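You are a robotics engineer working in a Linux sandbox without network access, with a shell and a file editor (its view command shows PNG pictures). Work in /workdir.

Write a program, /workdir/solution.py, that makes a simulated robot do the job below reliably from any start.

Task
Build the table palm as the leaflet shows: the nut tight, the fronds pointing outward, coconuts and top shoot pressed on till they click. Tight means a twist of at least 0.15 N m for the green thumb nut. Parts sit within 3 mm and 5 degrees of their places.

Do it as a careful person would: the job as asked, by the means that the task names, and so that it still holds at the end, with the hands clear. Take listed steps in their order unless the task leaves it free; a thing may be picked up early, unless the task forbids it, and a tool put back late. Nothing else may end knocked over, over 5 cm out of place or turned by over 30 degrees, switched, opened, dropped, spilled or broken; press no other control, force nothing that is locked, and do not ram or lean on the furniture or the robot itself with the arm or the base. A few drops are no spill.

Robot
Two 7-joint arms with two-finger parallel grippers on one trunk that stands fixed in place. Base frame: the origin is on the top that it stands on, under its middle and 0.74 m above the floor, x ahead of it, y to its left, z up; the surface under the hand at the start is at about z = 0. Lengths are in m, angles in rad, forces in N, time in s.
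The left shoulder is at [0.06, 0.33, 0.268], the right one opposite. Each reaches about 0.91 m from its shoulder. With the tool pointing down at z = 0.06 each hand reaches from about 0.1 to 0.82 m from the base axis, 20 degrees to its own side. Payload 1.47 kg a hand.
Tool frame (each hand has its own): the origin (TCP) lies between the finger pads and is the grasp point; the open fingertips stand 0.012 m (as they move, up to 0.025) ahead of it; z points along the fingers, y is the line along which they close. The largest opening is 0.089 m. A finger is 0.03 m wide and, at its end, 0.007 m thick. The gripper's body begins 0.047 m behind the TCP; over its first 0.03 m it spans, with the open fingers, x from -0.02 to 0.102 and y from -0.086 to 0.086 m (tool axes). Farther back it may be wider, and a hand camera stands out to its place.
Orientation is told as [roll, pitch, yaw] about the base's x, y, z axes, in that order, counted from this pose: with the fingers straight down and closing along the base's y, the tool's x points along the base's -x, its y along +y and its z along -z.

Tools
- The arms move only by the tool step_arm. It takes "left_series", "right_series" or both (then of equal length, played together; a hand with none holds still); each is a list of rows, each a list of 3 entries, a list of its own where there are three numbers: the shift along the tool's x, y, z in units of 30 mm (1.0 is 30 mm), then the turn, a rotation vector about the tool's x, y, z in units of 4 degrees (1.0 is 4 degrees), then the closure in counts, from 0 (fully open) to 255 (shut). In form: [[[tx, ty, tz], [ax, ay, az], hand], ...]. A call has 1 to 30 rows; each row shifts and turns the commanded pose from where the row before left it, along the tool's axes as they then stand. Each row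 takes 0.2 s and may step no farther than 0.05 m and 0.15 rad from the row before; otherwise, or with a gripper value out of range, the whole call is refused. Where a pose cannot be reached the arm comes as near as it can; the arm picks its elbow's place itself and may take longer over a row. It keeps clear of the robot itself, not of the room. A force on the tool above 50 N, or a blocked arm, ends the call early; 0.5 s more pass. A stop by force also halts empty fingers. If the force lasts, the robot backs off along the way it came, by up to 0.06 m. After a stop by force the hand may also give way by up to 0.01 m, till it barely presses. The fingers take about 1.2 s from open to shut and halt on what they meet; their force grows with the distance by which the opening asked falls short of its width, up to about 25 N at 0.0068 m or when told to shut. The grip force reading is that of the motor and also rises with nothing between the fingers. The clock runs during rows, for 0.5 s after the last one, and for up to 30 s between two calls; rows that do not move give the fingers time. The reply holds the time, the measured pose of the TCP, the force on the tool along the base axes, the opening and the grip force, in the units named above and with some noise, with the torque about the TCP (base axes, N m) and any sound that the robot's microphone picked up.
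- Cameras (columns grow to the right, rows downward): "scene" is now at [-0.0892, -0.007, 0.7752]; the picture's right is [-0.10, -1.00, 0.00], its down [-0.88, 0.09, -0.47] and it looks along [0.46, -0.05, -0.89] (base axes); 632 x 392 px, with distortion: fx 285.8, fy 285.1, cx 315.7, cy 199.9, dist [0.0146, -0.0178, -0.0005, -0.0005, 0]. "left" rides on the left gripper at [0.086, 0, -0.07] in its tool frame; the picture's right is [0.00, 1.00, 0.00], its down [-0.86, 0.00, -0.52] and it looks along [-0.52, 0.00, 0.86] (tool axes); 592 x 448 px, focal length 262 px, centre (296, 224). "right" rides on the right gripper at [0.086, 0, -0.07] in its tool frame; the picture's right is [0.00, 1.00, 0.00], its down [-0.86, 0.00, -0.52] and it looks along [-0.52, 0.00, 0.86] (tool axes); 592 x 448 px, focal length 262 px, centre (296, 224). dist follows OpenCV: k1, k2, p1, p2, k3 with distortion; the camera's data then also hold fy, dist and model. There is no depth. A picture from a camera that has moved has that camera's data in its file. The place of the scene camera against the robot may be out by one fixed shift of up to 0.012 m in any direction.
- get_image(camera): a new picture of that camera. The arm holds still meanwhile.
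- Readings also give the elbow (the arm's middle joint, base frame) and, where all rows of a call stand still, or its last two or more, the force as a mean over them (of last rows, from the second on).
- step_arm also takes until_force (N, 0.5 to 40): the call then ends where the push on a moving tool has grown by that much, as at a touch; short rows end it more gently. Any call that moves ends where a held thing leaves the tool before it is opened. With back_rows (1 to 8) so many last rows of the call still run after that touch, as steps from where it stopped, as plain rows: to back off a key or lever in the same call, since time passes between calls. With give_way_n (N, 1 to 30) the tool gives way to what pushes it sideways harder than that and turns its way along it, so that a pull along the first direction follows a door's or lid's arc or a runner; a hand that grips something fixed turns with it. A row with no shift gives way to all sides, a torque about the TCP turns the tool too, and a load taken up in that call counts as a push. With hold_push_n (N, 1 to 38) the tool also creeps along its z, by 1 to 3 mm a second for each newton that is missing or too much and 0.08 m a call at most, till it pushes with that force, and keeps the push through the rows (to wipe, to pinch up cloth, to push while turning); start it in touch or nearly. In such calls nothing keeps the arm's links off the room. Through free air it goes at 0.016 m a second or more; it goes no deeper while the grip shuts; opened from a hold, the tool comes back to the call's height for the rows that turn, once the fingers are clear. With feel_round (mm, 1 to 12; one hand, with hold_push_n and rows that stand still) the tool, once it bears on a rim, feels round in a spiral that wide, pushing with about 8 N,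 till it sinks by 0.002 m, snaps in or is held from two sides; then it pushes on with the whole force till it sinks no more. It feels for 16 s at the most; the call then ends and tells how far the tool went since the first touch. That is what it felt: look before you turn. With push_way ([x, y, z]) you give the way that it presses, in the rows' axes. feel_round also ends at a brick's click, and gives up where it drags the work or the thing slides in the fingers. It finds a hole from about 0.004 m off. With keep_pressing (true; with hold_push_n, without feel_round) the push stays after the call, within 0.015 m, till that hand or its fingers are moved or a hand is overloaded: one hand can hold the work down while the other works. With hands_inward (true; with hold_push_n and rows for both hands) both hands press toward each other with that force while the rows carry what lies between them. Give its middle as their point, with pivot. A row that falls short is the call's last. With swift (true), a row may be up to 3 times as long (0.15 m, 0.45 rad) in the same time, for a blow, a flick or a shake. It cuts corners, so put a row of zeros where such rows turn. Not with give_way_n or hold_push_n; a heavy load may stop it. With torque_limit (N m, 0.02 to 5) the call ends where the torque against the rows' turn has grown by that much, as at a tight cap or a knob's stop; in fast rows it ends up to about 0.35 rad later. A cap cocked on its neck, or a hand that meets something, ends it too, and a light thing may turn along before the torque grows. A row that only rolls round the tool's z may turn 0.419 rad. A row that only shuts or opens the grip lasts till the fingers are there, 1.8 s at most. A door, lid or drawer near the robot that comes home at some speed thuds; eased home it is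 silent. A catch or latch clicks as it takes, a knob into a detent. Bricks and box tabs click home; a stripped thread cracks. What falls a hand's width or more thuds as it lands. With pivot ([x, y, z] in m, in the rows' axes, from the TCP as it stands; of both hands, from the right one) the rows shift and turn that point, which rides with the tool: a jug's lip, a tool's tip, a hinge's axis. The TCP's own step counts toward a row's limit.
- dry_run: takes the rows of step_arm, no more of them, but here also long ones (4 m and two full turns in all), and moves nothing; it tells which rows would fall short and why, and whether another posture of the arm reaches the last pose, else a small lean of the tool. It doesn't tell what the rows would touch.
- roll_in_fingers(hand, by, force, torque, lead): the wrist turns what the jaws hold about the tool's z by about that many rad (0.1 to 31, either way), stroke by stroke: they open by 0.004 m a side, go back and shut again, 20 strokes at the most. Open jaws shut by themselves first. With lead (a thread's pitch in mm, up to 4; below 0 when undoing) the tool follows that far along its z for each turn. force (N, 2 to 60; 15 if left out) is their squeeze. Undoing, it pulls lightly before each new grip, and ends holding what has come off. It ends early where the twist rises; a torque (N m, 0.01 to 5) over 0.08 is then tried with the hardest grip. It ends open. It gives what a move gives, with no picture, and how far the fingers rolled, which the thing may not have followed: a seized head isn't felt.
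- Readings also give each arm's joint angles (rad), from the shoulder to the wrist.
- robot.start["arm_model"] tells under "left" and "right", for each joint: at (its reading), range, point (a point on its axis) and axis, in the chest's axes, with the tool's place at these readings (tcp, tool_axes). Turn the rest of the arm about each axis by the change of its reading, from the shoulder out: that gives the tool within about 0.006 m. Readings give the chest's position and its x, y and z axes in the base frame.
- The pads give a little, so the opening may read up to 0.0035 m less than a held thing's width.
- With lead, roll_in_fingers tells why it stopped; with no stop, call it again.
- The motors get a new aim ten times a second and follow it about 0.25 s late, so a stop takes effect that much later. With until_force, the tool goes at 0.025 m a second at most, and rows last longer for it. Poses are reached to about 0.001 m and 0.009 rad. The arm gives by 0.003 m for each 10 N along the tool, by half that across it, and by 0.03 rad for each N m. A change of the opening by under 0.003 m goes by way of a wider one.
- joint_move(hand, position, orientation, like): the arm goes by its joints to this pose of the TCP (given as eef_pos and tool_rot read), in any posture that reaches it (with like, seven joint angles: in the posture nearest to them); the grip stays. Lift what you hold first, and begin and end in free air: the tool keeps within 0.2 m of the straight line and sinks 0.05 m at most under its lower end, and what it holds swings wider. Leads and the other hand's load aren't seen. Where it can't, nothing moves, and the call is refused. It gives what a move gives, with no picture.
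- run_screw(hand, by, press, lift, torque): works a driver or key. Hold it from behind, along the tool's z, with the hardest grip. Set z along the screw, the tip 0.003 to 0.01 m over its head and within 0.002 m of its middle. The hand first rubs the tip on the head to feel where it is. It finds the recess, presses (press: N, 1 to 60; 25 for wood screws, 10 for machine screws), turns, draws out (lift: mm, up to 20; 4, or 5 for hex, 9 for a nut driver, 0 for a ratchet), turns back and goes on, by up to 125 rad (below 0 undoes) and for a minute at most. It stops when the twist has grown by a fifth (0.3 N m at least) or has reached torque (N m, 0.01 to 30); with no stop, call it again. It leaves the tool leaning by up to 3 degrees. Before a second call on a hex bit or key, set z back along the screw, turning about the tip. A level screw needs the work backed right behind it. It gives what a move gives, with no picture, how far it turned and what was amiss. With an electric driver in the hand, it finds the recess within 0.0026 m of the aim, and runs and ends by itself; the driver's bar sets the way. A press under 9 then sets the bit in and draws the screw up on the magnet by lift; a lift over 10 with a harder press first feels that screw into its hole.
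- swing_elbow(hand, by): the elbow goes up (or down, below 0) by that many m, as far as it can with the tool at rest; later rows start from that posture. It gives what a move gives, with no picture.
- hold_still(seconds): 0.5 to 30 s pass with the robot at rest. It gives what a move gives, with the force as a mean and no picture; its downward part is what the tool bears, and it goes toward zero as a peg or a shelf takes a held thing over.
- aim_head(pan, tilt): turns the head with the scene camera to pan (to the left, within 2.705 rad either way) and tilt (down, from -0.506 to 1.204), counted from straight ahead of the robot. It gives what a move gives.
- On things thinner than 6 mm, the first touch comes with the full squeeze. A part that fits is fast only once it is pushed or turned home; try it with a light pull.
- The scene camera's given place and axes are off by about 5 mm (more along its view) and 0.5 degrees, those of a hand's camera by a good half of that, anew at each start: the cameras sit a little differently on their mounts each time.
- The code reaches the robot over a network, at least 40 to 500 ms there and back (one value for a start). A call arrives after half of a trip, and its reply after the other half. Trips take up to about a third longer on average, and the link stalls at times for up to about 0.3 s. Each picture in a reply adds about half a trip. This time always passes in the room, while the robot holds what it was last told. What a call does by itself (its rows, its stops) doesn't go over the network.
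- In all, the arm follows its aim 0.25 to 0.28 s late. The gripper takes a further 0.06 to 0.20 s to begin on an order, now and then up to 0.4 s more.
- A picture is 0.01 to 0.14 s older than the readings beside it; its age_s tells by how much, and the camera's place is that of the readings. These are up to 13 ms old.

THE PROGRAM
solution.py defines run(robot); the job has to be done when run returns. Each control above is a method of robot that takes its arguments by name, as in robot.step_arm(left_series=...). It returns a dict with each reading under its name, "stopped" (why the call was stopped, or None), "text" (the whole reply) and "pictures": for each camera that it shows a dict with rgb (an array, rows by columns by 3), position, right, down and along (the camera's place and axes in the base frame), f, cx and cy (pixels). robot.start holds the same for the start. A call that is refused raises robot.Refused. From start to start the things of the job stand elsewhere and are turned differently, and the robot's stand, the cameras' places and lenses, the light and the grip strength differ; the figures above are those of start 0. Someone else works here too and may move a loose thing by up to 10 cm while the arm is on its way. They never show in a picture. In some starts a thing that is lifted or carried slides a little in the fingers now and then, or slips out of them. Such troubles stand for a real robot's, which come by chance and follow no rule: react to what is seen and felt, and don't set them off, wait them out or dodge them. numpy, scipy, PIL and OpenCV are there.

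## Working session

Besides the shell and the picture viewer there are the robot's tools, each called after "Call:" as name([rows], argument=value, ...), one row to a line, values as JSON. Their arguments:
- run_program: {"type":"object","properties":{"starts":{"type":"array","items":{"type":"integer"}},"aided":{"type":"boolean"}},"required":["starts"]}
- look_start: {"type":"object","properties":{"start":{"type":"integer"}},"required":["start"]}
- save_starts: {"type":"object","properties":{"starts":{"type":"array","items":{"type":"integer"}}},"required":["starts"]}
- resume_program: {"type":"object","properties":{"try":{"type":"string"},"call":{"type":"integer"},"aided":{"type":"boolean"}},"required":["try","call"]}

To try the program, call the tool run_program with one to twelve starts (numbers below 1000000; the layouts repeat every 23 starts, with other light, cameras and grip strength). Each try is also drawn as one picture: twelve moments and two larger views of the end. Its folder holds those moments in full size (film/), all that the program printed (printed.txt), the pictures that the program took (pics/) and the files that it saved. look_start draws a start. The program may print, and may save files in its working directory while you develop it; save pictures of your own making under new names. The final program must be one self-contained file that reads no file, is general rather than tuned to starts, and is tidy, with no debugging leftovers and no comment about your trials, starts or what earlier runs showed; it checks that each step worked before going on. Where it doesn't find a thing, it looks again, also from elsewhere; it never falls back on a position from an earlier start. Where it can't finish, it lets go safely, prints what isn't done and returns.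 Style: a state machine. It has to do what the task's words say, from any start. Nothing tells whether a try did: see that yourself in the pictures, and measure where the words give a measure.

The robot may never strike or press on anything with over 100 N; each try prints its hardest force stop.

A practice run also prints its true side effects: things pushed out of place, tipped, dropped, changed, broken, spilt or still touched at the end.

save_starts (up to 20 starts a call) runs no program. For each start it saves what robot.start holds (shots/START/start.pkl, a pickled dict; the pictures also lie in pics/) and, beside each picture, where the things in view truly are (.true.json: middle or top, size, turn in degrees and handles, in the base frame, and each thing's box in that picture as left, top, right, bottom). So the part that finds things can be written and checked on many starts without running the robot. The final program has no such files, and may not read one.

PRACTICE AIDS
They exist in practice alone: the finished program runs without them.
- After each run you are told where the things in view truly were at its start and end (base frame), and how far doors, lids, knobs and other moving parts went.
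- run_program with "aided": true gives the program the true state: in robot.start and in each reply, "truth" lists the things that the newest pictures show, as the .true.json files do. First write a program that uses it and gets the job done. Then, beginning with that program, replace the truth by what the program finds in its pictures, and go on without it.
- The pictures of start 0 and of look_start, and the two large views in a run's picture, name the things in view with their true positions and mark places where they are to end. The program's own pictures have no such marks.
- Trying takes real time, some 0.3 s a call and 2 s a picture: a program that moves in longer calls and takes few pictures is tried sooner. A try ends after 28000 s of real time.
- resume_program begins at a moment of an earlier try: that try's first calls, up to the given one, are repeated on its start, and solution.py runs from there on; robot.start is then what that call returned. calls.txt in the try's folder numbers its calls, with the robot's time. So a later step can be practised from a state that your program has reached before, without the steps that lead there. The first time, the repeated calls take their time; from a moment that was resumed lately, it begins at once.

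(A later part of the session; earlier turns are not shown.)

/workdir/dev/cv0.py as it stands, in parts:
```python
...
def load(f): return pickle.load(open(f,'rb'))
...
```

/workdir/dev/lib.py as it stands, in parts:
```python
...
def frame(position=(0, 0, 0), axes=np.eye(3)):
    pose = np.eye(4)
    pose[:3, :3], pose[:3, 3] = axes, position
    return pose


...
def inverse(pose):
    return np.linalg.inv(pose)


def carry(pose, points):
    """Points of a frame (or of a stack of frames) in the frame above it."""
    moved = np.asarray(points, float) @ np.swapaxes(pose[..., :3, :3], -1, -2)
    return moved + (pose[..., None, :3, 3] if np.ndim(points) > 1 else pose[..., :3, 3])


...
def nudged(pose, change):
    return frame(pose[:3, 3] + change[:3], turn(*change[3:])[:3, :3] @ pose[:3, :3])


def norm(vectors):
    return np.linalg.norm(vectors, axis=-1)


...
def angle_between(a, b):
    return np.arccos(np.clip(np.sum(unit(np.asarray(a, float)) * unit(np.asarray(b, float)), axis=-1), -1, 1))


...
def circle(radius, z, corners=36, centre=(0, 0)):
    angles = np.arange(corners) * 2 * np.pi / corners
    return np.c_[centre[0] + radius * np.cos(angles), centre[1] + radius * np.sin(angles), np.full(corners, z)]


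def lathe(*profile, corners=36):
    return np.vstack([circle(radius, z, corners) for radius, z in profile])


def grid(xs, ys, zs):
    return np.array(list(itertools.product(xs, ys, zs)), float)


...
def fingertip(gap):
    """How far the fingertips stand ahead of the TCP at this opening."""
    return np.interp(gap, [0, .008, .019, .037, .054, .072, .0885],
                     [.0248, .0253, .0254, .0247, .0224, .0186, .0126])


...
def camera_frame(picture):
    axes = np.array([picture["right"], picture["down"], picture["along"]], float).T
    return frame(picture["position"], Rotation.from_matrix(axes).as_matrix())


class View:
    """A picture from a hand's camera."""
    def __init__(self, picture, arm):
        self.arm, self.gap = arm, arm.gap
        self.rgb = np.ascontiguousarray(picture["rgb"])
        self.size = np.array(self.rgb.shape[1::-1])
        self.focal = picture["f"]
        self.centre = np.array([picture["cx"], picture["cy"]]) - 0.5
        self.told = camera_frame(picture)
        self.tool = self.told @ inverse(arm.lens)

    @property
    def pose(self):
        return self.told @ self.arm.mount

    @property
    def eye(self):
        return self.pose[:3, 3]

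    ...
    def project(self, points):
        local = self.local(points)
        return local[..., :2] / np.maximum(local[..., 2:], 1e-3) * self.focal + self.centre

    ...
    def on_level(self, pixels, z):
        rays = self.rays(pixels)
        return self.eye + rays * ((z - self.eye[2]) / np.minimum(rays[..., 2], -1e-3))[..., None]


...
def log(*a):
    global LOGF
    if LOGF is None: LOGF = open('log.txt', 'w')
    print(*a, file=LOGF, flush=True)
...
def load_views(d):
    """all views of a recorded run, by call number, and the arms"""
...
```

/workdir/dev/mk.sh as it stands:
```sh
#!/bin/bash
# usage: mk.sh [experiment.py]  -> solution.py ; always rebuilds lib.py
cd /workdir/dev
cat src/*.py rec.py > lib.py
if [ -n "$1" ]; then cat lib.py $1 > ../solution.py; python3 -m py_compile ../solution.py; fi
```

Call:
run_program(starts=[46,48,49,50,54,56,60,68])

```text
start 46: the program ran to its end; ended at 56 s after 56 calls; force stops 0; side effects: none; picture: runs/009_start46/film.png
truly, at the start (base frame, m): large trunk ring middle [0.396, -0.153, 0.008], turned -84.0 degrees; large trunk ring middle [0.305, -0.171, 0.008], turned -85.0 degrees; medium trunk ring middle [0.375, -0.461, 0.008], turned 152.0 degrees; medium trunk ring middle [0.432, -0.02, 0.008], turned -125.0 degrees; small trunk ring middle [0.217, 0.089, 0.008], turned -163.0 degrees; small trunk ring middle [0.332, -0.263, 0.008], turned -101.0 degrees; coconut collar middle [0.621, -0.314, 0.015], turned 69.0 degrees; palm crown middle [0.195, -0.416, 0.013], turned 34.0 degrees; palm frond middle [0.112, 0.132, 0.022], turned -1.0 degrees; palm frond middle [0.213, 0.299, 0.016], turned -142.0 degrees; palm frond middle [0.136, -0.002, 0.016], turned 93.0 degrees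; palm frond middle [0.309, 0.207, 0.029], turned 85.0 degrees; palm frond middle [0.359, 0.203, 0.029], turned 85.0 degrees; palm frond middle [0.473, 0.296, 0.016], turned 8.0 degrees; small coconut middle [0.39, 0.084, 0.014], turned 152.0 degrees; small coconut middle [0.226, -0.232, 0.014], turned 74.0 degrees
truly, at the end (base frame, m): large trunk ring middle [0.396, -0.153, 0.008], turned -84.0 degrees; large trunk ring middle [0.305, -0.171, 0.008], turned -85.0 degrees; medium trunk ring middle [0.375, -0.461, 0.008], turned 152.0 degrees; medium trunk ring middle [0.432, -0.02, 0.008], turned -125.0 degrees; small trunk ring middle [0.217, 0.089, 0.008], turned -163.0 degrees; small trunk ring middle [0.332, -0.263, 0.008], turned -101.0 degrees; coconut collar middle [0.621, -0.314, 0.015], turned 69.0 degrees; palm crown middle [0.195, -0.416, 0.013], turned 34.0 degrees; palm frond middle [0.112, 0.132, 0.022], turned -1.0 degrees; palm frond middle [0.213, 0.299, 0.016], turned -142.0 degrees; palm frond middle [0.136, -0.002, 0.016], turned 93.0 degrees; palm frond middle [0.309, 0.207, 0.029], turned 85.0 degrees; palm frond middle [0.359, 0.203, 0.029], turned 85.0 degrees; palm frond middle [0.473, 0.296, 0.016], turned 8.0 degrees; small coconut middle [0.39, 0.084, 0.014], turned 152.0 degrees; small coconut middle [0.226, -0.232, 0.014], turned 74.0 degrees

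start 48: the program ran to its end; ended at 50 s after 56 calls; force stops 0; side effects: none; picture: runs/009_start48/film.png
truly, at the start (base frame, m): large trunk ring middle [0.345, -0.147, 0.008], turned 111.0 degrees; large trunk ring middle [0.149, 0.196, 0.008], turned -60.0 degrees; medium trunk ring middle [0.172, -0.069, 0.008], turned -143.0 degrees; medium trunk ring middle [0.222, 0.241, 0.008], turned 72.0 degrees; small trunk ring middle [0.279, 0.199, 0.008], turned 98.0 degrees; small trunk ring middle [0.584, 0.328, 0.008], turned -155.0 degrees; coconut collar middle [0.322, 0.06, 0.015], turned -147.0 degrees; palm crown middle [0.03, 0.144, 0.013], turned -168.0 degrees; palm frond middle [0.429, 0.489, 0.016], turned -147.0 degrees; palm frond middle [0.505, 0.606, 0.016], turned 38.0 degrees; palm frond middle [0.645, 0.445, 0.029], turned 42.0 degrees; palm frond middle [0.679, 0.408, 0.029], turned 42.0 degrees; palm frond middle [0.803, 0.419, 0.016], turned 46.0 degrees; palm frond middle [0.896, 0.324, 0.016], turned -54.0 degrees; small coconut middle [0.554, 0.17, 0.014], turned 27.0 degrees; small coconut middle [0.623, 0.298, 0.014], turned -48.0 degrees
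truly, at the end (base frame, m): large trunk ring middle [0.345, -0.147, 0.008], turned 111.0 degrees; large trunk ring middle [0.149, 0.196, 0.008], turned -60.0 degrees; medium trunk ring middle [0.172, -0.069, 0.008], turned -143.0 degrees; medium trunk ring middle [0.222, 0.241, 0.008], turned 72.0 degrees; small trunk ring middle [0.279, 0.199, 0.008], turned 98.0 degrees; small trunk ring middle [0.584, 0.328, 0.008], turned -155.0 degrees; coconut collar middle [0.322, 0.06, 0.015], turned -147.0 degrees; palm crown middle [0.03, 0.144, 0.013], turned -168.0 degrees; palm frond middle [0.429, 0.489, 0.016], turned -147.0 degrees; palm frond middle [0.505, 0.606, 0.016], turned 38.0 degrees; palm frond middle [0.645, 0.445, 0.029], turned 42.0 degrees; palm frond middle [0.679, 0.408, 0.029], turned 42.0 degrees; palm frond middle [0.803, 0.419, 0.016], turned 46.0 degrees; palm frond middle [0.896, 0.324, 0.016], turned -54.0 degrees; small coconut middle [0.554, 0.17, 0.014], turned 27.0 degrees; small coconut middle [0.623, 0.298, 0.014], turned -48.0 degrees

start 49: the program ran to its end; ended at 49 s after 56 calls; force stops 0; side effects: none; picture: runs/009_start49/film.png
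truly, at the start (base frame, m): large trunk ring middle [0.376, 0.172, 0.008], turned -172.0 degrees; large trunk ring middle [0.379, 0.31, 0.008], turned -18.0 degrees; medium trunk ring middle [0.43, 0.406, 0.008], turned -126.0 degrees; medium trunk ring middle [0.427, 0.479, 0.008], turned -95.0 degrees; small trunk ring middle [0.287, 0.19, 0.008], turned 180.0 degrees; small trunk ring middle [0.115, 0.189, 0.008], turned -11.0 degrees; coconut collar middle [0.134, 0.471, 0.015], turned -95.0 degrees; palm crown middle [0.251, 0.084, 0.013], turned 82.0 degrees; palm frond middle [0.086, 0.609, 0.016], turned 133.0 degrees; palm frond middle [0.152, 0.814, 0.016], turned -61.0 degrees; palm frond middle [0.358, 0.619, 0.009], turned -170.0 degrees; palm frond middle [0.416, 0.581, 0.016], turned -179.0 degrees; palm frond middle [0.366, 0.837, 0.016], turned 57.0 degrees; palm frond middle [0.511, 0.766, 0.016], turned 53.0 degrees; small coconut middle [0.202, 0.539, 0.014], turned 88.0 degrees; small coconut middle [0.298, 0.294, 0.014], turned 108.0 degrees
truly, at the end (base frame, m): large trunk ring middle [0.376, 0.172, 0.008], turned -172.0 degrees; large trunk ring middle [0.379, 0.31, 0.008], turned -18.0 degrees; medium trunk ring middle [0.43, 0.406, 0.008], turned -126.0 degrees; medium trunk ring middle [0.427, 0.479, 0.008], turned -95.0 degrees; small trunk ring middle [0.287, 0.19, 0.008], turned 180.0 degrees; small trunk ring middle [0.115, 0.189, 0.008], turned -11.0 degrees; palm crown middle [0.251, 0.084, 0.013], turned 82.0 degrees; palm frond middle [0.086, 0.609, 0.016], turned 133.0 degrees; palm frond middle [0.152, 0.814, 0.016], turned -61.0 degrees; palm frond middle [0.358, 0.619, 0.009], turned -170.0 degrees; palm frond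 middle [0.416, 0.581, 0.016], turned -179.0 degrees; small coconut middle [0.298, 0.294, 0.014], turned 108.0 degrees; small coconut middle [0.458, 0.531, 0.014], turned 109.0 degrees; top shoot middle [0.522, 0.13, 0.022], turned -67.0 degrees; white treat box left lid wing middle [0.431, -0.668, 0.002], turned to 0.0 degrees (shut 90.0, open 0.0); caramel carton middle [0.36, -0.065, 0.015], turned -95.0 degrees
truly, parts that move: white treat box left lid wing turns from 90 (shut) to 0 (open) degrees: 0 at the start, 0 to 0 on the way, 0 at the end; white treat box left back ear turns from 90 (shut) to 0 (open) degrees: 0 at the start, 0 to 0 on the way, 0 at the end; white treat box lid flap turns from 90 (shut) to 0 (open) degrees: 0 at the start, 0 to 0 on the way, 0 at the end

start 50: the program ran to its end; ended at 56 s after 56 calls; force stops 0; side effects: none; picture: runs/009_start50/film.png
truly, at the start (base frame, m): large trunk ring middle [0.365, 0.214, 0.008], turned -48.0 degrees; large trunk ring middle [0.33, 0.098, 0.008], turned -134.0 degrees; medium trunk ring middle [0.201, 0.296, 0.008], turned 54.0 degrees; medium trunk ring middle [0.192, 0.211, 0.008], turned -46.0 degrees; small trunk ring middle [0.307, 0.319, 0.008], turned 37.0 degrees; small trunk ring middle [0.407, 0.136, 0.008], turned 40.0 degrees; coconut collar middle [0.239, 0.049, 0.015], turned 137.0 degrees; palm crown middle [0.066, 0.107, 0.013], turned -45.0 degrees; palm frond middle [0.416, 0.388, 0.016], turned 93.0 degrees; palm frond middle [0.411, 0.572, 0.016], turned 71.0 degrees; palm frond middle [0.641, 0.458, 0.024], turned -157.0 degrees; palm frond middle [0.676, 0.585, 0.016], turned -72.0 degrees; palm frond middle [0.746, 0.379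, 0.029], turned 46.0 degrees; palm frond middle [0.799, 0.461, 0.016], turned 142.0 degrees; small coconut middle [0.466, -0.114, 0.014], turned -7.0 degrees; small coconut middle [0.551, 0.171, 0.014], turned -159.0 degrees
truly, at the end (base frame, m): large trunk ring middle [0.365, 0.214, 0.008], turned -48.0 degrees; large trunk ring middle [0.33, 0.098, 0.008], turned -134.0 degrees; medium trunk ring middle [0.201, 0.296, 0.008], turned 54.0 degrees; medium trunk ring middle [0.192, 0.211, 0.008], turned -46.0 degrees; small trunk ring middle [0.307, 0.319, 0.008], turned 37.0 degrees; small trunk ring middle [0.407, 0.136, 0.008], turned 40.0 degrees; coconut collar middle [0.239, 0.049, 0.015], turned 137.0 degrees; palm crown middle [0.066, 0.107, 0.013], turned -45.0 degrees; palm frond middle [0.416, 0.388, 0.016], turned 93.0 degrees; palm frond middle [0.411, 0.572, 0.016], turned 71.0 degrees; palm frond middle [0.641, 0.458, 0.024], turned -157.0 degrees; palm frond middle [0.676, 0.585, 0.016], turned -72.0 degrees; palm frond middle [0.746, 0.379, 0.029], turned 46.0 degrees; palm frond middle [0.799, 0.461, 0.016], turned 142.0 degrees; small coconut middle [0.466, -0.114, 0.014], turned -7.0 degrees; small coconut middle [0.551, 0.171, 0.014], turned -159.0 degrees

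start 54: the program ran to its end; ended at 43 s after 55 calls; force stops 0; side effects: none; picture: runs/009_start54/film.png
truly, at the start (base frame, m): large trunk ring middle [0.489, -0.391, 0.008], turned 138.0 degrees; large trunk ring middle [0.137, -0.073, 0.008], turned -104.0 degrees; medium trunk ring middle [0.293, -0.179, 0.008], turned 91.0 degrees; medium trunk ring middle [0.205, -0.279, 0.008], turned -140.0 degrees; small trunk ring middle [0.406, -0.471, 0.008], turned -67.0 degrees; small trunk ring middle [0.114, -0.161, 0.008], turned -39.0 degrees; coconut collar middle [0.309, -0.416, 0.015], turned -100.0 degrees; palm frond middle [0.164, 0.192, 0.029], turned 87.0 degrees; palm frond middle [0.016, 0.121, 0.016], turned 5.0 degrees; palm frond middle [0.271, 0.185, 0.024], turned -80.0 degrees; palm frond middle [-0.023, 0.193, 0.016], turned 9.0 degrees; palm frond middle [0.205, 0.03, 0.016], turned -169.0 degrees; palm frond middle [0.413, 0.18, 0.029], turned 87.0 degrees; small coconut middle [0.352, -0.264, 0.014], turned 170.0 degrees; small coconut middle [0.37, 0.068, 0.014], turned -60.0 degrees; small coconut middle [0.017, -0.171, 0.014], turned 124.0 degrees
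truly, at the end (base frame, m): large trunk ring middle [0.489, -0.391, 0.008], turned 138.0 degrees; large trunk ring middle [0.137, -0.073, 0.008], turned -104.0 degrees; medium trunk ring middle [0.293, -0.179, 0.008], turned 91.0 degrees; medium trunk ring middle [0.205, -0.279, 0.008], turned -140.0 degrees; small trunk ring middle [0.406, -0.471, 0.008], turned -67.0 degrees; small trunk ring middle [0.114, -0.161, 0.008], turned -39.0 degrees; coconut collar middle [0.309, -0.416, 0.015], turned -100.0 degrees; palm crown middle [0.095, -0.446, 0.013], turned -3.0 degrees; palm frond middle [0.164, 0.192, 0.029], turned 87.0 degrees; palm frond middle [0.016, 0.121, 0.016], turned 5.0 degrees; palm frond middle [0.271, 0.185, 0.024], turned -80.0 degrees; palm frond middle [-0.023, 0.193, 0.016], turned 9.0 degrees; palm frond middle [0.205, 0.03, 0.016], turned -169.0 degrees; palm frond middle [0.413, 0.18, 0.029], turned 87.0 degrees; small coconut middle [0.352, -0.264, 0.014], turned 170.0 degrees; small coconut middle [0.37, 0.068, 0.014], turned -60.0 degrees

start 56: the program ran to its end; ended at 51 s after 56 calls; force stops 0; side effects: none; picture: runs/009_start56/film.png
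truly, at the start (base frame, m): large trunk ring middle [0.375, 0.33, 0.008], turned -172.0 degrees; large trunk ring middle [0.284, 0.036, 0.008], turned -102.0 degrees; medium trunk ring middle [0.09, 0.114, 0.008], turned -130.0 degrees; medium trunk ring middle [0.362, 0.125, 0.008], turned 93.0 degrees; small trunk ring middle [0.46, 0.113, 0.008], turned 177.0 degrees; small trunk ring middle [0.273, 0.183, 0.008], turned -22.0 degrees; coconut collar middle [0.203, -0.059, 0.015], turned -169.0 degrees; palm crown middle [0.185, 0.08, 0.013], turned -137.0 degrees; palm frond middle [0.64, 0.623, 0.016], turned 108.0 degrees; palm frond middle [0.403, 0.478, 0.016], turned 29.0 degrees; palm frond middle [0.589, 0.302, 0.016], turned -32.0 degrees; palm frond middle [0.735, 0.524, 0.016], turned -5.0 degrees; palm frond middle [0.576, 0.173, 0.016], turned 38.0 degrees; palm frond middle [0.837, 0.387, 0.016], turned -69.0 degrees; small coconut middle [0.35, 0.026, 0.009], turned -83.0 degrees; small coconut middle [0.282, 0.332, 0.014], turned 21.0 degrees
truly, at the end (base frame, m): large trunk ring middle [0.375, 0.33, 0.008], turned -172.0 degrees; large trunk ring middle [0.284, 0.036, 0.008], turned -102.0 degrees; medium trunk ring middle [0.09, 0.114, 0.008], turned -130.0 degrees; medium trunk ring middle [0.362, 0.125, 0.008], turned 93.0 degrees; small trunk ring middle [0.46, 0.113, 0.008], turned 177.0 degrees; small trunk ring middle [0.273, 0.183, 0.008], turned -22.0 degrees; coconut collar middle [0.203, -0.059, 0.015], turned -169.0 degrees; palm crown middle [0.185, 0.08, 0.013], turned -137.0 degrees; palm frond middle [0.64, 0.623, 0.016], turned 108.0 degrees; palm frond middle [0.403, 0.478, 0.016], turned 29.0 degrees; palm frond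 middle [0.589, 0.302, 0.016], turned -32.0 degrees; palm frond middle [0.735, 0.524, 0.016], turned -5.0 degrees; palm frond middle [0.576, 0.173, 0.016], turned 38.0 degrees; palm frond middle [0.837, 0.387, 0.016], turned -69.0 degrees; small coconut middle [0.35, 0.026, 0.009], turned -83.0 degrees; small coconut middle [0.282, 0.332, 0.014], turned 21.0 degrees

start 60: the program ran to its end; ended at 58 s after 56 calls; force stops 0; side effects: none; picture: runs/009_start60/film.png
truly, at the start (base frame, m): large trunk ring middle [0.208, -0.05, 0.008], turned -46.0 degrees; large trunk ring middle [0.208, 0.066, 0.008], turned 170.0 degrees; medium trunk ring middle [0.213, 0.301, 0.008], turned 119.0 degrees; medium trunk ring middle [0.288, -0.077, 0.008], turned -126.0 degrees; small trunk ring middle [0.281, -0.157, 0.008], turned -150.0 degrees; small trunk ring middle [0.306, 0.023, 0.008], turned -146.0 degrees; coconut collar middle [0.398, -0.205, 0.015], turned 55.0 degrees; palm crown middle [0.093, -0.2, 0.013], turned -74.0 degrees; palm frond middle [0.114, 0.072, 0.016], turned -57.0 degrees; palm frond middle [0.363, 0.523, 0.016], turned -62.0 degrees; palm frond middle [0.447, 0.298, 0.016], turned -84.0 degrees; palm frond middle [0.337, 0.379, 0.014], turned -63.0 degrees; palm frond middle [0.456, 0.43, 0.029], turned 88.0 degrees; small coconut middle [0.521, -0.133, 0.014], turned -151.0 degrees; small coconut middle [0.37, 0.056, 0.014], turned 89.0 degrees; small coconut middle [0.381, -0.038, 0.014], turned -108.0 degrees
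truly, at the end (base frame, m): large trunk ring middle [0.208, -0.05, 0.008], turned -46.0 degrees; large trunk ring middle [0.208, 0.066, 0.008], turned 170.0 degrees; medium trunk ring middle [0.213, 0.301, 0.008], turned 119.0 degrees; medium trunk ring middle [0.288, -0.077, 0.008], turned -126.0 degrees; small trunk ring middle [0.281, -0.157, 0.008], turned -150.0 degrees; small trunk ring middle [0.306, 0.023, 0.008], turned -146.0 degrees; coconut collar middle [0.398, -0.205, 0.015], turned 55.0 degrees; palm crown middle [0.093, -0.2, 0.013], turned -74.0 degrees; palm frond middle [0.114, 0.072, 0.016], turned -57.0 degrees; palm frond middle [0.363, 0.523, 0.016], turned -62.0 degrees; palm frond middle [0.447, 0.298, 0.016], turned -84.0 degrees; palm frond middle [0.337, 0.379, 0.014], turned -63.0 degrees; palm frond middle [0.456, 0.43, 0.029], turned 88.0 degrees; small coconut middle [0.521, -0.133, 0.014], turned -151.0 degrees; small coconut middle [0.37, 0.056, 0.014], turned 89.0 degrees; small coconut middle [0.381, -0.038, 0.014], turned -108.0 degrees

start 68: the program ran to its end; ended at 56 s after 56 calls; force stops 0; side effects: none; picture: runs/009_start68/film.png
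truly, at the start (base frame, m): large trunk ring middle [0.556, -0.344, 0.008], turned -82.0 degrees; large trunk ring middle [0.166, -0.259, 0.008], turned 65.0 degrees; medium trunk ring middle [0.113, 0.035, 0.008], turned 34.0 degrees; medium trunk ring middle [0.384, -0.346, 0.008], turned 167.0 degrees; small trunk ring middle [0.148, -0.038, 0.008], turned -136.0 degrees; small trunk ring middle [0.258, -0.246, 0.008], turned 109.0 degrees; coconut collar middle [0.279, -0.335, 0.015], turned -65.0 degrees; palm crown middle [0.168, -0.393, 0.013], turned -170.0 degrees; palm frond middle [0.061, 0.155, 0.016], turned -97.0 degrees; palm frond middle [0.24, 0.238, 0.029], turned 92.0 degrees; palm frond middle [0.29, 0.239, 0.029], turned 92.0 degrees; palm frond middle [0.442, 0.291, 0.022], turned 54.0 degrees; palm frond middle [0.389, 0.242, 0.029], turned 92.0 degrees; palm frond middle [0.337, 0.094, 0.016], turned -166.0 degrees; small coconut middle [0.274, -0.157, 0.014], turned -161.0 degrees; small coconut middle [0.387, -0.228, 0.014], turned 147.0 degrees
truly, at the end (base frame, m): large trunk ring middle [0.556, -0.344, 0.008], turned -82.0 degrees; large trunk ring middle [0.166, -0.259, 0.008], turned 65.0 degrees; medium trunk ring middle [0.113, 0.035, 0.008], turned 34.0 degrees; medium trunk ring middle [0.384, -0.346, 0.008], turned 167.0 degrees; small trunk ring middle [0.148, -0.038, 0.008], turned -136.0 degrees; small trunk ring middle [0.258, -0.246, 0.008], turned 109.0 degrees; coconut collar middle [0.279, -0.335, 0.015], turned -65.0 degrees; palm crown middle [0.168, -0.393, 0.013], turned -170.0 degrees; palm frond middle [0.061, 0.155, 0.016], turned -97.0 degrees; palm frond middle [0.24, 0.238, 0.029], turned 92.0 degrees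; palm frond middle [0.29, 0.239, 0.029], turned 92.0 degrees; palm frond middle [0.442, 0.291, 0.022], turned 54.0 degrees; palm frond middle [0.389, 0.242, 0.029], turned 92.0 degrees; palm frond middle [0.337, 0.094, 0.016], turned -166.0 degrees; small coconut middle [0.274, -0.157, 0.014], turned -161.0 degrees; small coconut middle [0.387, -0.228, 0.014], turned 147.0 degrees
```

```bash
cd /workdir/dev && grep -c "out of reach" ../runs/009_*/log.txt; grep -h "out of reach" ../runs/009_*/log.txt | cut -c1-600 | head -3; cat > src/d_hand.py <<'E'

# ---------------------------------------------------------------- the hand's own shape

def hand_solids(gap):
    """Corners of convex pieces that make up the hand, in the tool's frame."""
    tip, half = fingertip(gap), gap / 2
    solids = []
    for side in (1, -1):
        finger = np.vstack([grid((-.015, .015), (half, half + .007), (tip,)),
                            grid((-.015, .015), (half, half + .012), (tip - .018, tip - .041))])
        link = np.vstack([grid((-.013, .013), (half + .004, half + .021), (tip - .038,)),
                          grid((-.017, .017), (max(half - .006, 0), half + .042), (tip - .064,)),
                          grid((-.019, .019), (0, .055 + .7 * half), (-.068,)),
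                          grid((-.022, .022), (0, .052), (-.1,))])
        solids += [finger * (1, side, 1), link * (1, side, 1)]
    body = np.vstack([grid((-.02, .02), (-.045, .045), (-.047,)), grid((-.0375, .0375), (-.052, .052), (-.1, -.155))])
    camera = grid((.07, .106), (-.022, .022), (-.058, -.105))
    bracket = grid((.03, .09), (-.022, .022), (-.095, -.15))
    wrist = lathe((.045, -.15), (.045, -.3), corners=8)
    return solids + [body, camera, bracket, wrist]

E
./mk.sh; python3 - <<'E'
from lib import *
import glob
ims=[]
arms,V=load_views('../runs/009_start46'); a=arms['right']
for g in (0,100,200,255):
    p=pickle.load(open(f'../runs/005_start0/gap{g}.pkl','rb')); 
    class A: gap=p['read']['right_finger_gap']; mount=nudged(np.eye(4),np.load('corr0r.npy'))
    a.readings=p['read']; A.lens=inverse(a.pose)@camera_frame(p)
    v=View(p,A); im=(255*(v.rgb/255)**.5).astype(np.uint8)[...,::-1].copy(); im=cv2.resize(im,None,fx=1.5,fy=1.5)
    for s in hand_solids(v.gap)[:5]:
        u=v.project(carry(v.tool,s)); h=cv2.convexHull(((u+.5)*1.5-.5).astype(np.int32)); cv2.polylines(im,[h],True,(0,0,255),1)
    ims.append(im[320:])
cv2.imwrite('../v/a.png',np.vstack([np.hstack(ims[:2]),np.hstack(ims[2:])]))
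E
```

```text
../runs/009_start46/log.txt:0
../runs/009_start48/log.txt:0
../runs/009_start49/log.txt:0
../runs/009_start50/log.txt:0
../runs/009_start54/log.txt:0
../runs/009_start56/log.txt:0
../runs/009_start60/log.txt:0
../runs/009_start68/log.txt:0
```

View /workdir/v/a.png

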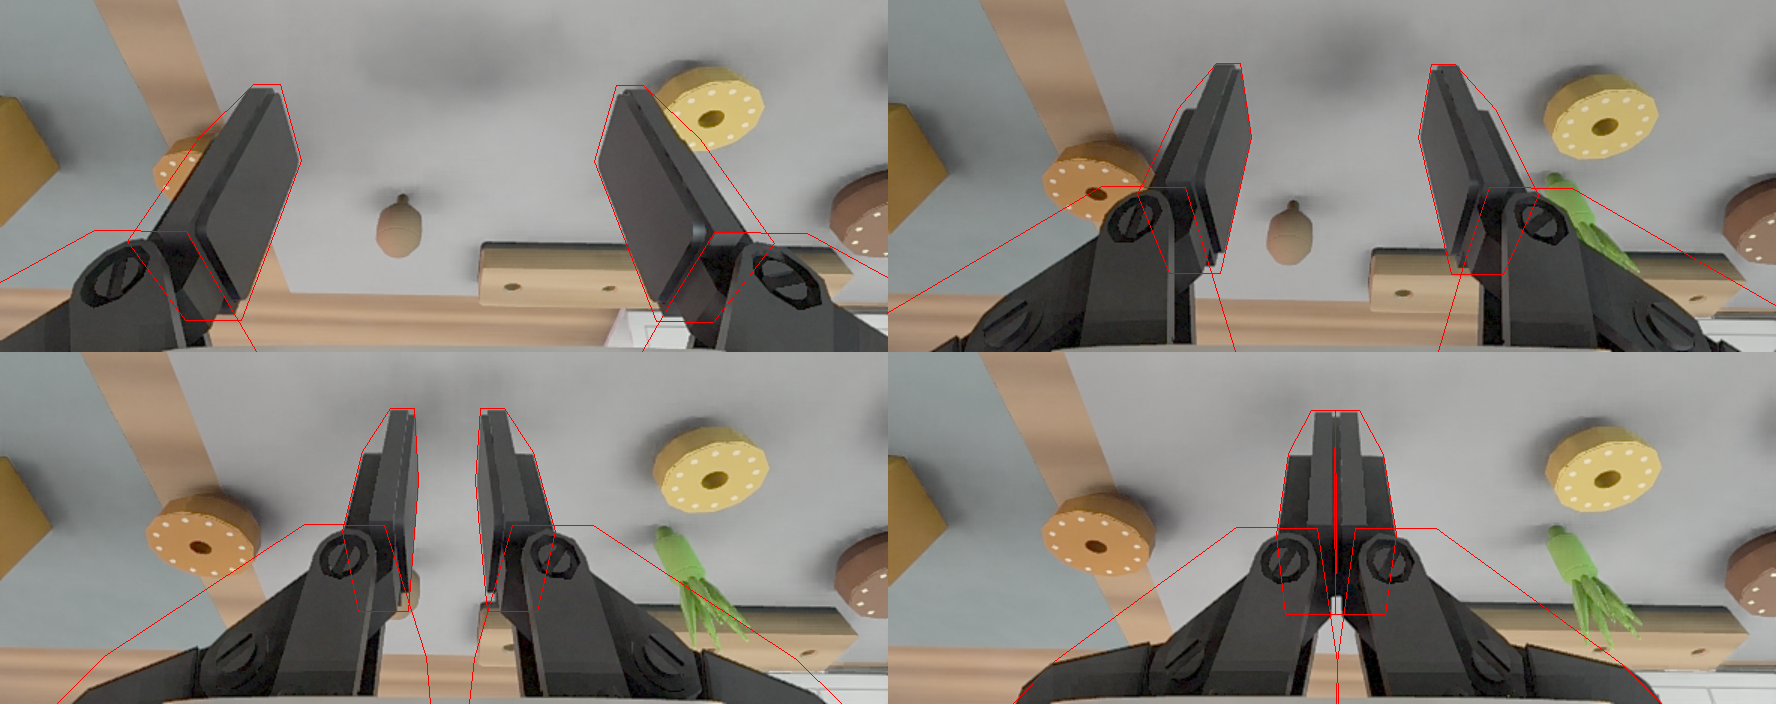

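```bash
cd /workdir/dev && python3 - <<'E'
s=open('src/d_hand.py').read()
s=s.replace("""grid((-.013, .013), (half + .004, half + .021), (tip - .038,)),
                          grid((-.017, .017), (max(half - .006, 0), half + .042), (tip - .064,)),""","""grid((-.012, .012), (half + .004, half + .017), (tip - .038,)),
                          grid((-.015, .015), (max(half - .006, 0), half + .038), (tip - .064,)),""")
open('src/d_hand.py','w').write(s)
s=open('src/c_view.py').read()
s=s.replace('''        self.tool = self.told @ inverse(arm.lens)
''','''        self.tool = self.told @ inverse(arm.lens)
        self.colour = cv2.GaussianBlur(self.rgb.astype(np.float32), (0, 0), 0.6)
        self.free = np.ones(self.rgb.shape[:2], np.uint8)
        self.free[-14:] = 0
        for solid in hand_solids(self.gap)[:4]:
            self.paint(self.free, carry(self.tool, solid), 0)
''')
s+='''    def paint(self, image, points, value):
        """Fills the outline of a convex solid."""
        outline = cv2.convexHull(np.clip(self.project(points) * 16, -1e6, 1e6).astype(np.int32))
        cv2.fillConvexPoly(image, outline, value, shift=4)

    def level_map(self, z):
        """The matrix that takes (x, y, 1) on the level z to pixels."""
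        lens = np.array([[self.focal, 0, self.centre[0]], [0, self.focal, self.centre[1]], [0, 0, 1]])
        seen = inverse(self.pose)[:3]
        return lens @ np.c_[seen[:, :2], seen[:, 2] * z + seen[:, 3]]


def surface_points(views):
    """Points on the things in three pictures taken side by side, by sweeping a level through the room."""
    first, others = views[0], views[1:]
    size, above = tuple(first.size), first.eye[2]
    baseline = max(norm(view.eye - first.eye) for view in others)
    levels = [-0.04]
    while levels[-1] < above - 0.11:
        depth = above - levels[-1]
        levels.append(levels[-1] + depth ** 2 / first.focal / baseline * (0.8 + 4 * max(levels[-1], 0) / above))
    levels = np.r_[np.linspace(-0.9, -0.6, 4), levels]
    detail = [view.colour - cv2.GaussianBlur(view.colour, (0, 0), 2.5) for view in views]
    detail = [image * cv2.erode(view.free, np.ones((9, 9)))[..., None] for image, view in zip(detail, views)]
    costs = np.empty((len(levels), size[1], size[0]), np.float32)
    add_up = np.ones((1, 3), np.float32)
    strength = cv2.blur(cv2.transform(np.abs(detail[0]), add_up), (7, 7))
    for cost, z in zip(costs, levels):
        misfits = []
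        for view, image in zip(others, detail[1:]):
            warp = view.level_map(z) @ np.linalg.inv(first.level_map(z))
            moved = cv2.warpPerspective(image, warp, size, flags=cv2.INTER_LINEAR | cv2.WARP_INVERSE_MAP)
            misfits.append(cv2.blur(cv2.transform(cv2.absdiff(moved, detail[0]), add_up), (7, 7)))
        cost[:] = (misfits[0] + misfits[1] + np.maximum(*misfits)) / 3
    best = np.clip(costs.argmin(0), 1, len(levels) - 2)
    before, least, after = (np.take_along_axis(costs, (best + k)[None], 0)[0] for k in (-1, 0, 1))
    fine = best + np.clip((before - after) / (2 * np.maximum(before, after) - 2 * least + 1e-6), -0.5, 0.5)
    for k in range(-2, 3):
        np.put_along_axis(costs, np.clip(best + k, 0, len(levels) - 1)[None], np.inf, 0)
    sure = (least < 0.72 * costs.min(0)) & (least < 0.7 * strength) & (best > 4) & (first.free > 0)
    sure &= np.abs(cv2.medianBlur(fine.astype(np.float32), 5) - fine) < 1
    patches, count = ndimage.label(sure & (ndimage.maximum_filter(best * sure, 3) - best <= 2))
    sure = (np.bincount(patches.ravel()) > 40)[patches] & (patches > 0)
    rows, columns = np.nonzero(sure)
    return first.on_level(np.c_[columns, rows], np.interp(fine[sure], np.arange(len(levels)), levels))

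'''
open('src/c_view.py','w').write(s)
E
./mk.sh; cat > t6.py <<'E'
from lib import *
import sys
def mosaic(V,res=.002,z=0.005):
    xs=np.arange(1.0,-.2,-res); ys=np.arange(.95,-.85,-res); P=np.stack([*np.meshgrid(xs,ys,indexing='ij'),np.full((len(xs),len(ys)),z)],-1)
    out=np.zeros(P.shape,np.uint8); best=np.full(P.shape[:2],9.)
    for v in V:
        u=v.project(P).astype(np.float32); ok=cv2.remap(v.free,u[...,0],u[...,1],0)>0; d=np.where(ok,norm(P-v.eye),9); m=d<best; best[m]=d[m]; out[m]=cv2.remap(v.rgb,u[...,0],u[...,1],1)[m]
    return out[...,::-1].copy()
if __name__=='__main__':
  rows=[]
  for s in sys.argv[1:]:
    arms,V=load_views('../runs/009_start'+s); t=time.time(); pts=[]
    for h in arms:
        L=[v for v in V.values() if v.arm.side==h]
        for i in range(0,len(L),3): pts.append(surface_points(L[i:i+3]))
    print(time.time()-t,[len(p) for p in pts]); P=np.vstack(pts); M=mosaic(list(V.values())); H=np.full(M.shape[:2],-1.)
    i=((1-P[:,0])/.002).astype(int); j=((.95-P[:,1])/.002).astype(int); ok=(i>=0)&(j>=0)&(i<H.shape[0])&(j<H.shape[1]); np.maximum.at(H,(i[ok],j[ok]),P[ok,2])
    C=cv2.applyColorMap((np.sqrt(np.clip(H,0,.35)/.35)*255).astype(np.uint8),cv2.COLORMAP_TURBO); C[H<.008]=90; C[H<-.9]=0
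    rows.append(np.hstack([M,C]))
  cv2.imwrite('../v/a.png',np.vstack(rows))
E
python3 t6.py 46 48
```

```text
3.6682991981506348 [66462, 51184, 25682, 12610, 23369, 84611, 102996, 110265, 90479, 89847, 54891, 104279]
3.747375965118408 [83415, 78480, 59132, 39533, 90721, 86342, 61792, 69509, 87934, 84513, 23198, 12530]
```

View /workdir/v/a.png

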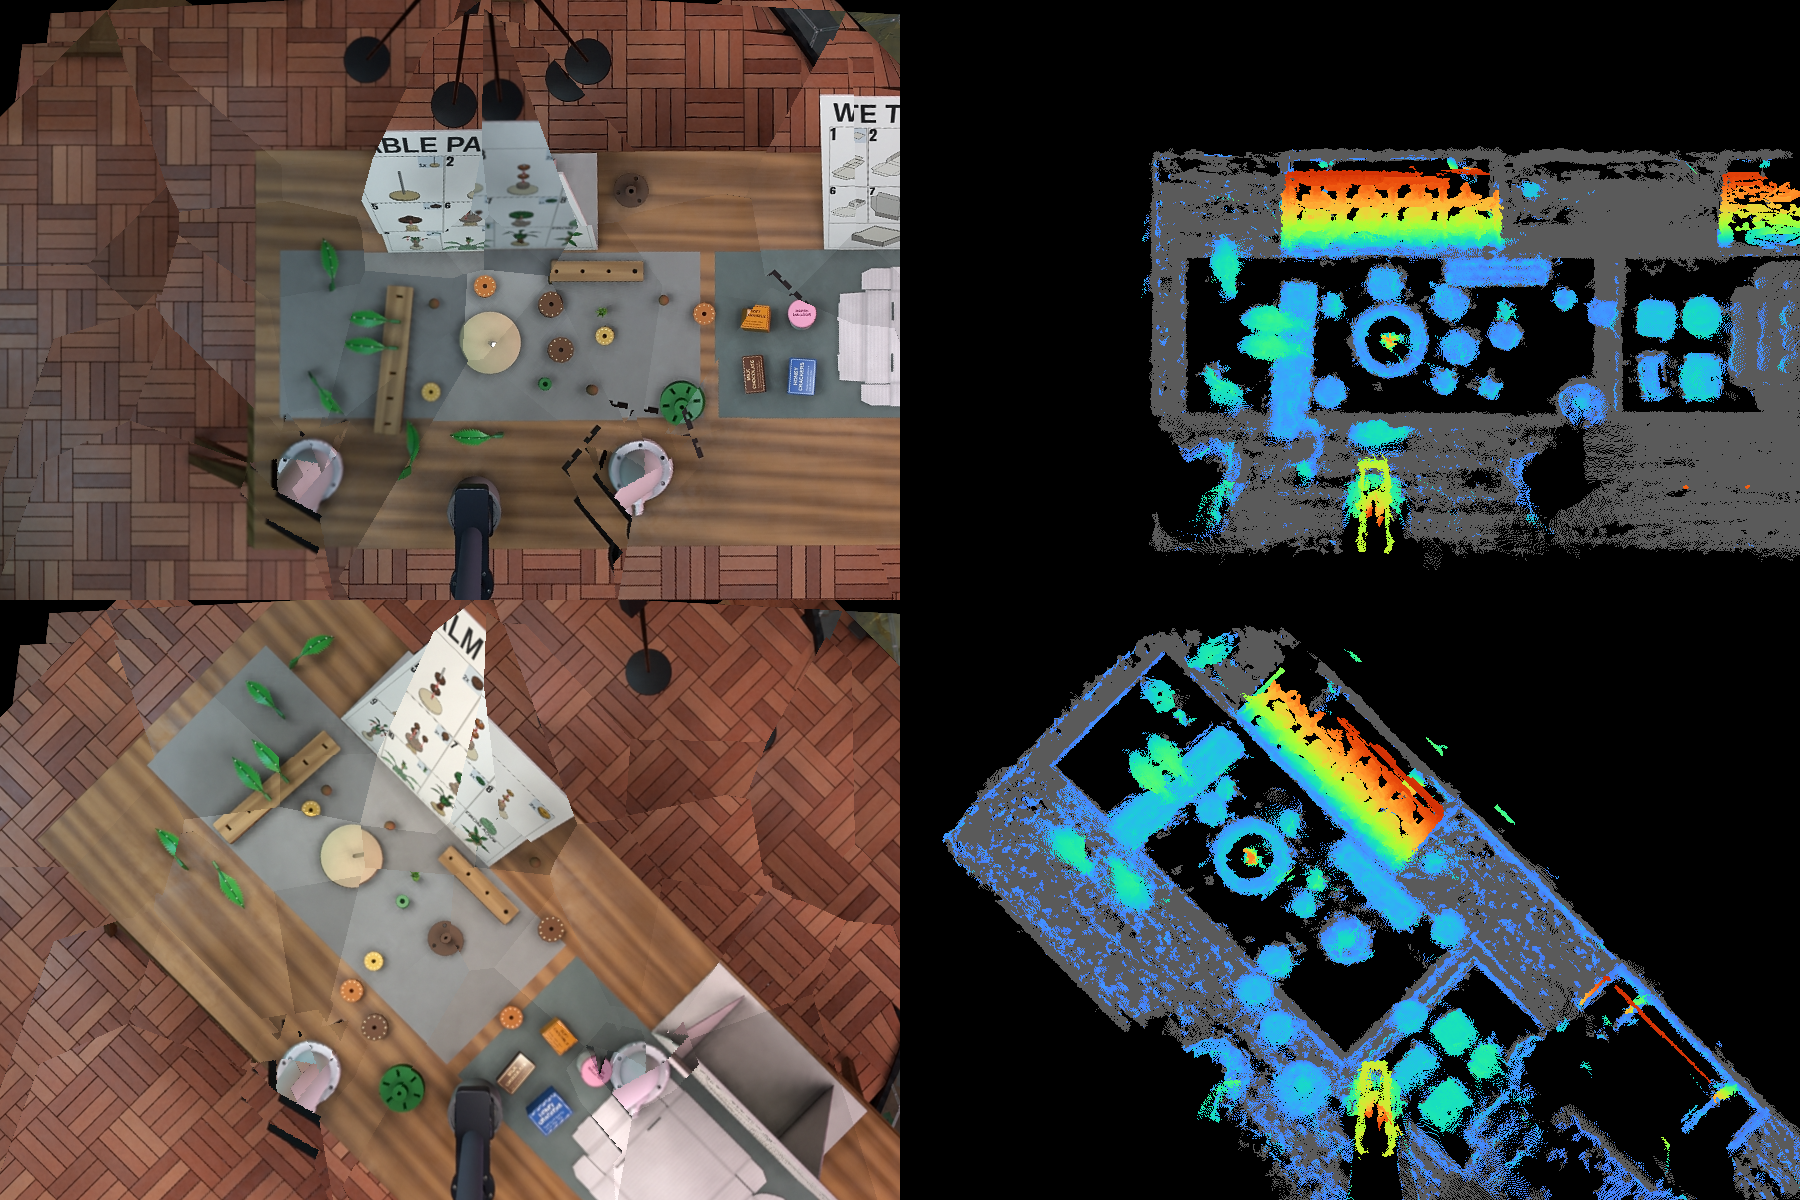

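```bash
cd /workdir/dev && cat > t7.py <<'E'
from lib import *
import json,glob
def truth(s):
    T={}
    for f in sorted(glob.glob(f'../shots/{s%23}/pics/*.true.json')):
        j=json.load(open(f)); j=j if isinstance(j,list) else j.get('things',j)
        for t in j: T[(t['name'],tuple(t.get('middle',t.get('top'))))]=t
    return list(T.values())
if __name__=='__main__':
  for s in (46,48,49,50,54,56,60,68):
    arms,V=load_views('../runs/009_start%d'%s); T=truth(s)
    for h in arms:
        L=[v for v in V.values() if v.arm.side==h]; C={}
        for t in T:
            if 'middle' not in t: continue
            p=np.array(t['middle']); n=t['name']
            r={'large trunk ring':.013,'medium trunk ring':.011,'small trunk ring':.009,'coconut collar':.02,'palm crown':.019,'small coconut':.004}.get(n)
            if r is None: continue
            for v in L:
                if angle_between(v.eye-p,(0,0,1))>.7: continue
                u=v.project(circle(r,{'coconut collar':.007}.get(n,.016),12,p[:2])).round().astype(int)
                if (u<0).any() or (u>=v.size).any() or not v.free[u[:,1],u[:,0]].all(): continue
                C.setdefault(n[:8]+n[-2:],[]).append(np.median(v.colour[u[:,1],u[:,0]],0))
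        a=np.vstack([v.colour[v.free>0][::50] for v in L]); l=np.log(a+4); ch=np.c_[l[:,0]-l[:,1],l[:,2]-l[:,1]]; m=(a.mean(1)>70)&(norm(ch)<.2)
        w=np.median(ch[m],0)
        def f(c): l=np.log(np.median(c,0)+4); return '%d(%.2f %.2f)'%(np.median(c,0)[1],l[0]-l[1]-w[0],l[2]-l[1]-w[1])
        lv=[]
        for i in range(0,len(L),3):
            P=surface_points(L[i:i+3]); z=P[:,2]; z=z[z<.02]; hh,e=np.histogram(z,np.arange(-.02,.02,.001)); lv.append(round(e[ndimage.gaussian_filter1d(hh*1.,1.5).argmax()]*1000+.5))
        print(s,h[0],'w',w.round(2),' '.join(k+' '+f(C[k]) for k in sorted(C)),lv)
E
python3 t7.py
```

```text
Traceback (most recent call last):
  File "/workdir/dev/t7.py", line 11, in <module>
    arms,V=load_views('../runs/009_start%d'%s); T=truth(s)
                                                  ~~~~~^^^
  File "/workdir/dev/t7.py", line 7, in truth
    for t in j: T[(t['name'],tuple(t.get('middle',t.get('top'))))]=t
                             ~~~~~^^^^^^^^^^^^^^^^^^^^^^^^^^^^^^
TypeError: 'NoneType' object is not iterable
```

```bash
cd /workdir/dev && head -c 700 ../shots/0/pics/000_scene.true.json; echo; python3 -c "
import json,glob,collections
N=collections.defaultdict(set)
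for f in glob.glob('../shots/*/pics/*.true.json'):
    j=json.load(open(f))
    for t in (j if isinstance(j,list) else j['things']): N[t['name']].add(str(t.get('size',t.get('size_m'))))
for k,v in N.items(): print(k,list(v)[:2])
"
```

```text
{"time_s": 0.0, "things": [{"name": "large trunk ring", "centre": [0.396, -0.153, 0.008], "size": [0.05, 0.048, 0.016], "yaw": -84.0, "tilt": 0, "foot_top_z": [0.0, 0.016], "box": [339, 165, 356, 180]}, {"name": "large trunk ring", "centre": [0.305, -0.171, 0.008], "size": [0.05, 0.048, 0.016], "yaw": -85.0, "tilt": 0, "foot_top_z": [0.0, 0.016], "box": [350, 189, 367, 205]}, {"name": "medium trunk ring", "centre": [0.375, -0.461, 0.008], "size": [0.042, 0.04, 0.016], "yaw": 152.0, "tilt": 0, "foot_top_z": [0.0, 0.016], "box": [436, 164, 451, 177]}, {"name": "medium trunk ring", "centre": [0.432, -0.02, 0.008], "size": [0.042, 0.04, 0.016], "yaw": -125.0, "tilt": 0, "foot_top_z": [0.0, 0.016
large trunk ring ['[0.05, 0.048, 0.016]']
medium trunk ring ['[0.042, 0.04, 0.016]']
small trunk ring ['[0.034, 0.032, 0.016]']
coconut collar ['[0.07, 0.069, 0.03]']
palm crown ['[0.086, 0.085, 0.026]']
palm frond ['[0.11, 0.035, 0.049]']
small coconut ['[0.021, 0.02, 0.028]']
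green thumb nut ['[0.025, 0.025, 0.02]']
top shoot ['[0.021, 0.019, 0.045]']
```

```bash
cd /workdir/dev && sed -i "s/tuple(t.get('middle',t.get('top')))/tuple(t['centre'])/; s/if 'middle' not in t: continue/pass/; s/t\['middle'\]/t['centre']/" t7.py && python3 t7.py
```

```text
46 l w [-0.08  0.03] coconut ar 147(0.01 0.00) large trng 57(0.33 -0.20) medium tng 90(0.46 -0.43) small cout 53(0.24 -0.35) small trng 130(0.23 -0.70) [1, 2, 2, 3, 4, -3]
46 r w [-0.04  0.01] coconut ar 52(0.31 -0.16) large trng 76(0.29 -0.16) medium tng 106(0.50 -0.61) palm crown 103(-0.59 -0.44) small cout 72(0.39 -0.33) small trng 157(0.21 -0.62) [-7, -6, -6, -4, -5, -5]
48 l w [-0.02 -0.02] coconut ar 73(0.29 -0.19) large trng 77(0.37 -0.33) medium tng 117(0.49 -0.63) palm crown 93(-0.92 -0.67) small cout 75(0.38 -0.33) small trng 188(0.18 -0.64) [4, 4, 3, 4, 5, 4]
48 r w [ 0.04 -0.04] coconut ar 80(0.24 -0.17) large trng 83(0.34 -0.27) medium tng 119(0.46 -0.58) palm crown 108(-0.90 -0.67) small cout 84(0.32 -0.31) small trng 188(0.17 -0.56) [3, 5, 1, 6, 6, 5]
49 l w [ 0.   -0.05] coconut ar 66(0.28 -0.19) large trng 93(0.32 -0.24) medium tng 123(0.47 -0.55) palm crown 144(-0.47 -0.47) small cout 66(0.23 -0.21) small trng 184(0.21 -0.63) [13, 12, 11, 6, 14, 14]
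49 r w [-0.01 -0.02] large trng 95(0.22 -0.11) medium tng 129(0.38 -0.40) palm crown 111(-0.60 -0.39) small cout 88(0.36 -0.29) small trng 151(0.18 -0.66) [3, 2, 1, 1, 1, 2]
50 l w [ 0.01 -0.01] coconut ar 66(0.27 -0.17) large trng 79(0.36 -0.27) medium tng 114(0.48 -0.59) palm crown 96(-0.75 -0.60) small cout 77(0.31 -0.30) small trng 175(0.20 -0.67) [11, 11, 2, 6, 7, 6]
50 r w [0.01 0.02] coconut ar 74(0.26 -0.18) large trng 87(0.33 -0.26) medium tng 120(0.46 -0.59) palm crown 105(-0.84 -0.59) small cout 82(0.35 -0.35) small trng 182(0.18 -0.67) [3, 3, 4, 6, 6, 4]
54 l w [ 0.02 -0.02] large trng 56(0.36 -0.27) medium tng 92(0.53 -0.66) small cout 59(0.29 -0.36) small trng 132(0.25 -0.85) [2, 1, 2, 5, 2, 3]
54 r w [ 0.01 -0.03] coconut ar 63(0.29 -0.16) large trng 70(0.34 -0.23) medium tng 105(0.46 -0.50) small cout 68(0.32 -0.33) small trng 159(0.22 -0.69) [2, 2, 3, 3, 3, 2]
56 l w [0.02 0.01] coconut ar 65(0.31 -0.20) large trng 92(0.32 -0.20) medium tng 122(0.50 -0.61) palm crown 120(-0.51 -0.43) small cout 85(0.38 -0.33) small trng 192(0.20 -0.62) [2, 2, 0, 1, 2, 4]
56 r w [0.02 0.  ] coconut ar 71(0.26 -0.17) large trng 87(0.34 -0.23) medium tng 125(0.44 -0.55) palm crown 119(-0.77 -0.56) small cout 91(0.31 -0.33) small trng 193(0.16 -0.63) [4, 1, 0, -5, 3, 4]
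60 l w [-0.04  0.01] coconut ar 57(0.28 -0.16) large trng 64(0.35 -0.23) medium tng 103(0.50 -0.56) palm crown 85(-0.96 -0.69) small cout 70(0.39 -0.34) small trng 156(0.22 -0.71) [4, 2, 1, 1, 1, 3]
60 r w [-0.    0.02] coconut ar 61(0.27 -0.19) large trng 73(0.25 -0.18) medium tng 108(0.42 -0.50) palm crown 102(-0.86 -0.54) small cout 65(0.41 -0.36) small trng 165(0.17 -0.64) [3, 2, 3, 4, 4, 5]
68 l w [-0.03 -0.01] coconut ar 60(0.34 -0.26) large trng 64(0.42 -0.36) medium tng 104(0.51 -0.66) small cout 55(0.30 -0.32) small trng 170(0.21 -0.72) [4, 4, 10, 5, 4, 5]
68 r w [-0.   -0.01] coconut ar 60(0.26 -0.16) large trng 69(0.36 -0.27) medium tng 95(0.51 -0.65) palm crown 91(-0.68 -0.59) small cout 67(0.23 -0.34) small trng 153(0.20 -0.69) [2, 3, 2, 0, 4, 5]
```

```bash
cd /workdir/dev && python3 - <<'E'
from lib import *
from t6 import mosaic
arms,V=load_views('../runs/009_start46'); pts=[]
for h in arms:
    L=[v for v in V.values() if v.arm.side==h]
    for i in range(0,len(L),3): pts.append(surface_points(L[i:i+3]))
P=np.vstack(pts)
im=np.zeros((400,1500,3),np.uint8)
def plot(m,a,b,o):
    u=((P[m,a]-o[0])*1000).astype(int)+o[1]; v=(380-P[m,b]*1000).astype(int); ok=(v>=0)&(v<400)&(u>=0)&(u<1500); np.add.at(im,(v[ok],u[ok]),0); im[v[ok],u[ok]]=255
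plot((abs(P[:,1])<.06)&(P[:,0]<.12)&(P[:,0]>-.2),0,2,(-.2,0))
plot((abs(P[:,1])<.1)&(abs(P[:,0])<.1),1,2,(-.1,350))
plot((abs(P[:,1]+.02)<.2)&(P[:,0]>.25)&(P[:,0]<.75),0,2,(.25,600))
plot((abs(P[:,0]-.3)<.1)&(P[:,1]<-.5)&(P[:,1]>-.8),1,2,(-.8,1150))
for z in range(0,400,50): im[380-z,::4]=(0,200,200)
for x in range(0,1500,50): im[::4,x]=(0,200,200)
L=[v for v in V.values() if v.arm.side=='left']
b=np.hstack([L[0].rgb,L[2].rgb,[v for v in V.values() if v.arm.side=='right'][6].rgb])[:,:1500,::-1]
cv2.imwrite('../v/a.png',np.vstack([im,b]))
E
```

```text
(no output)
```

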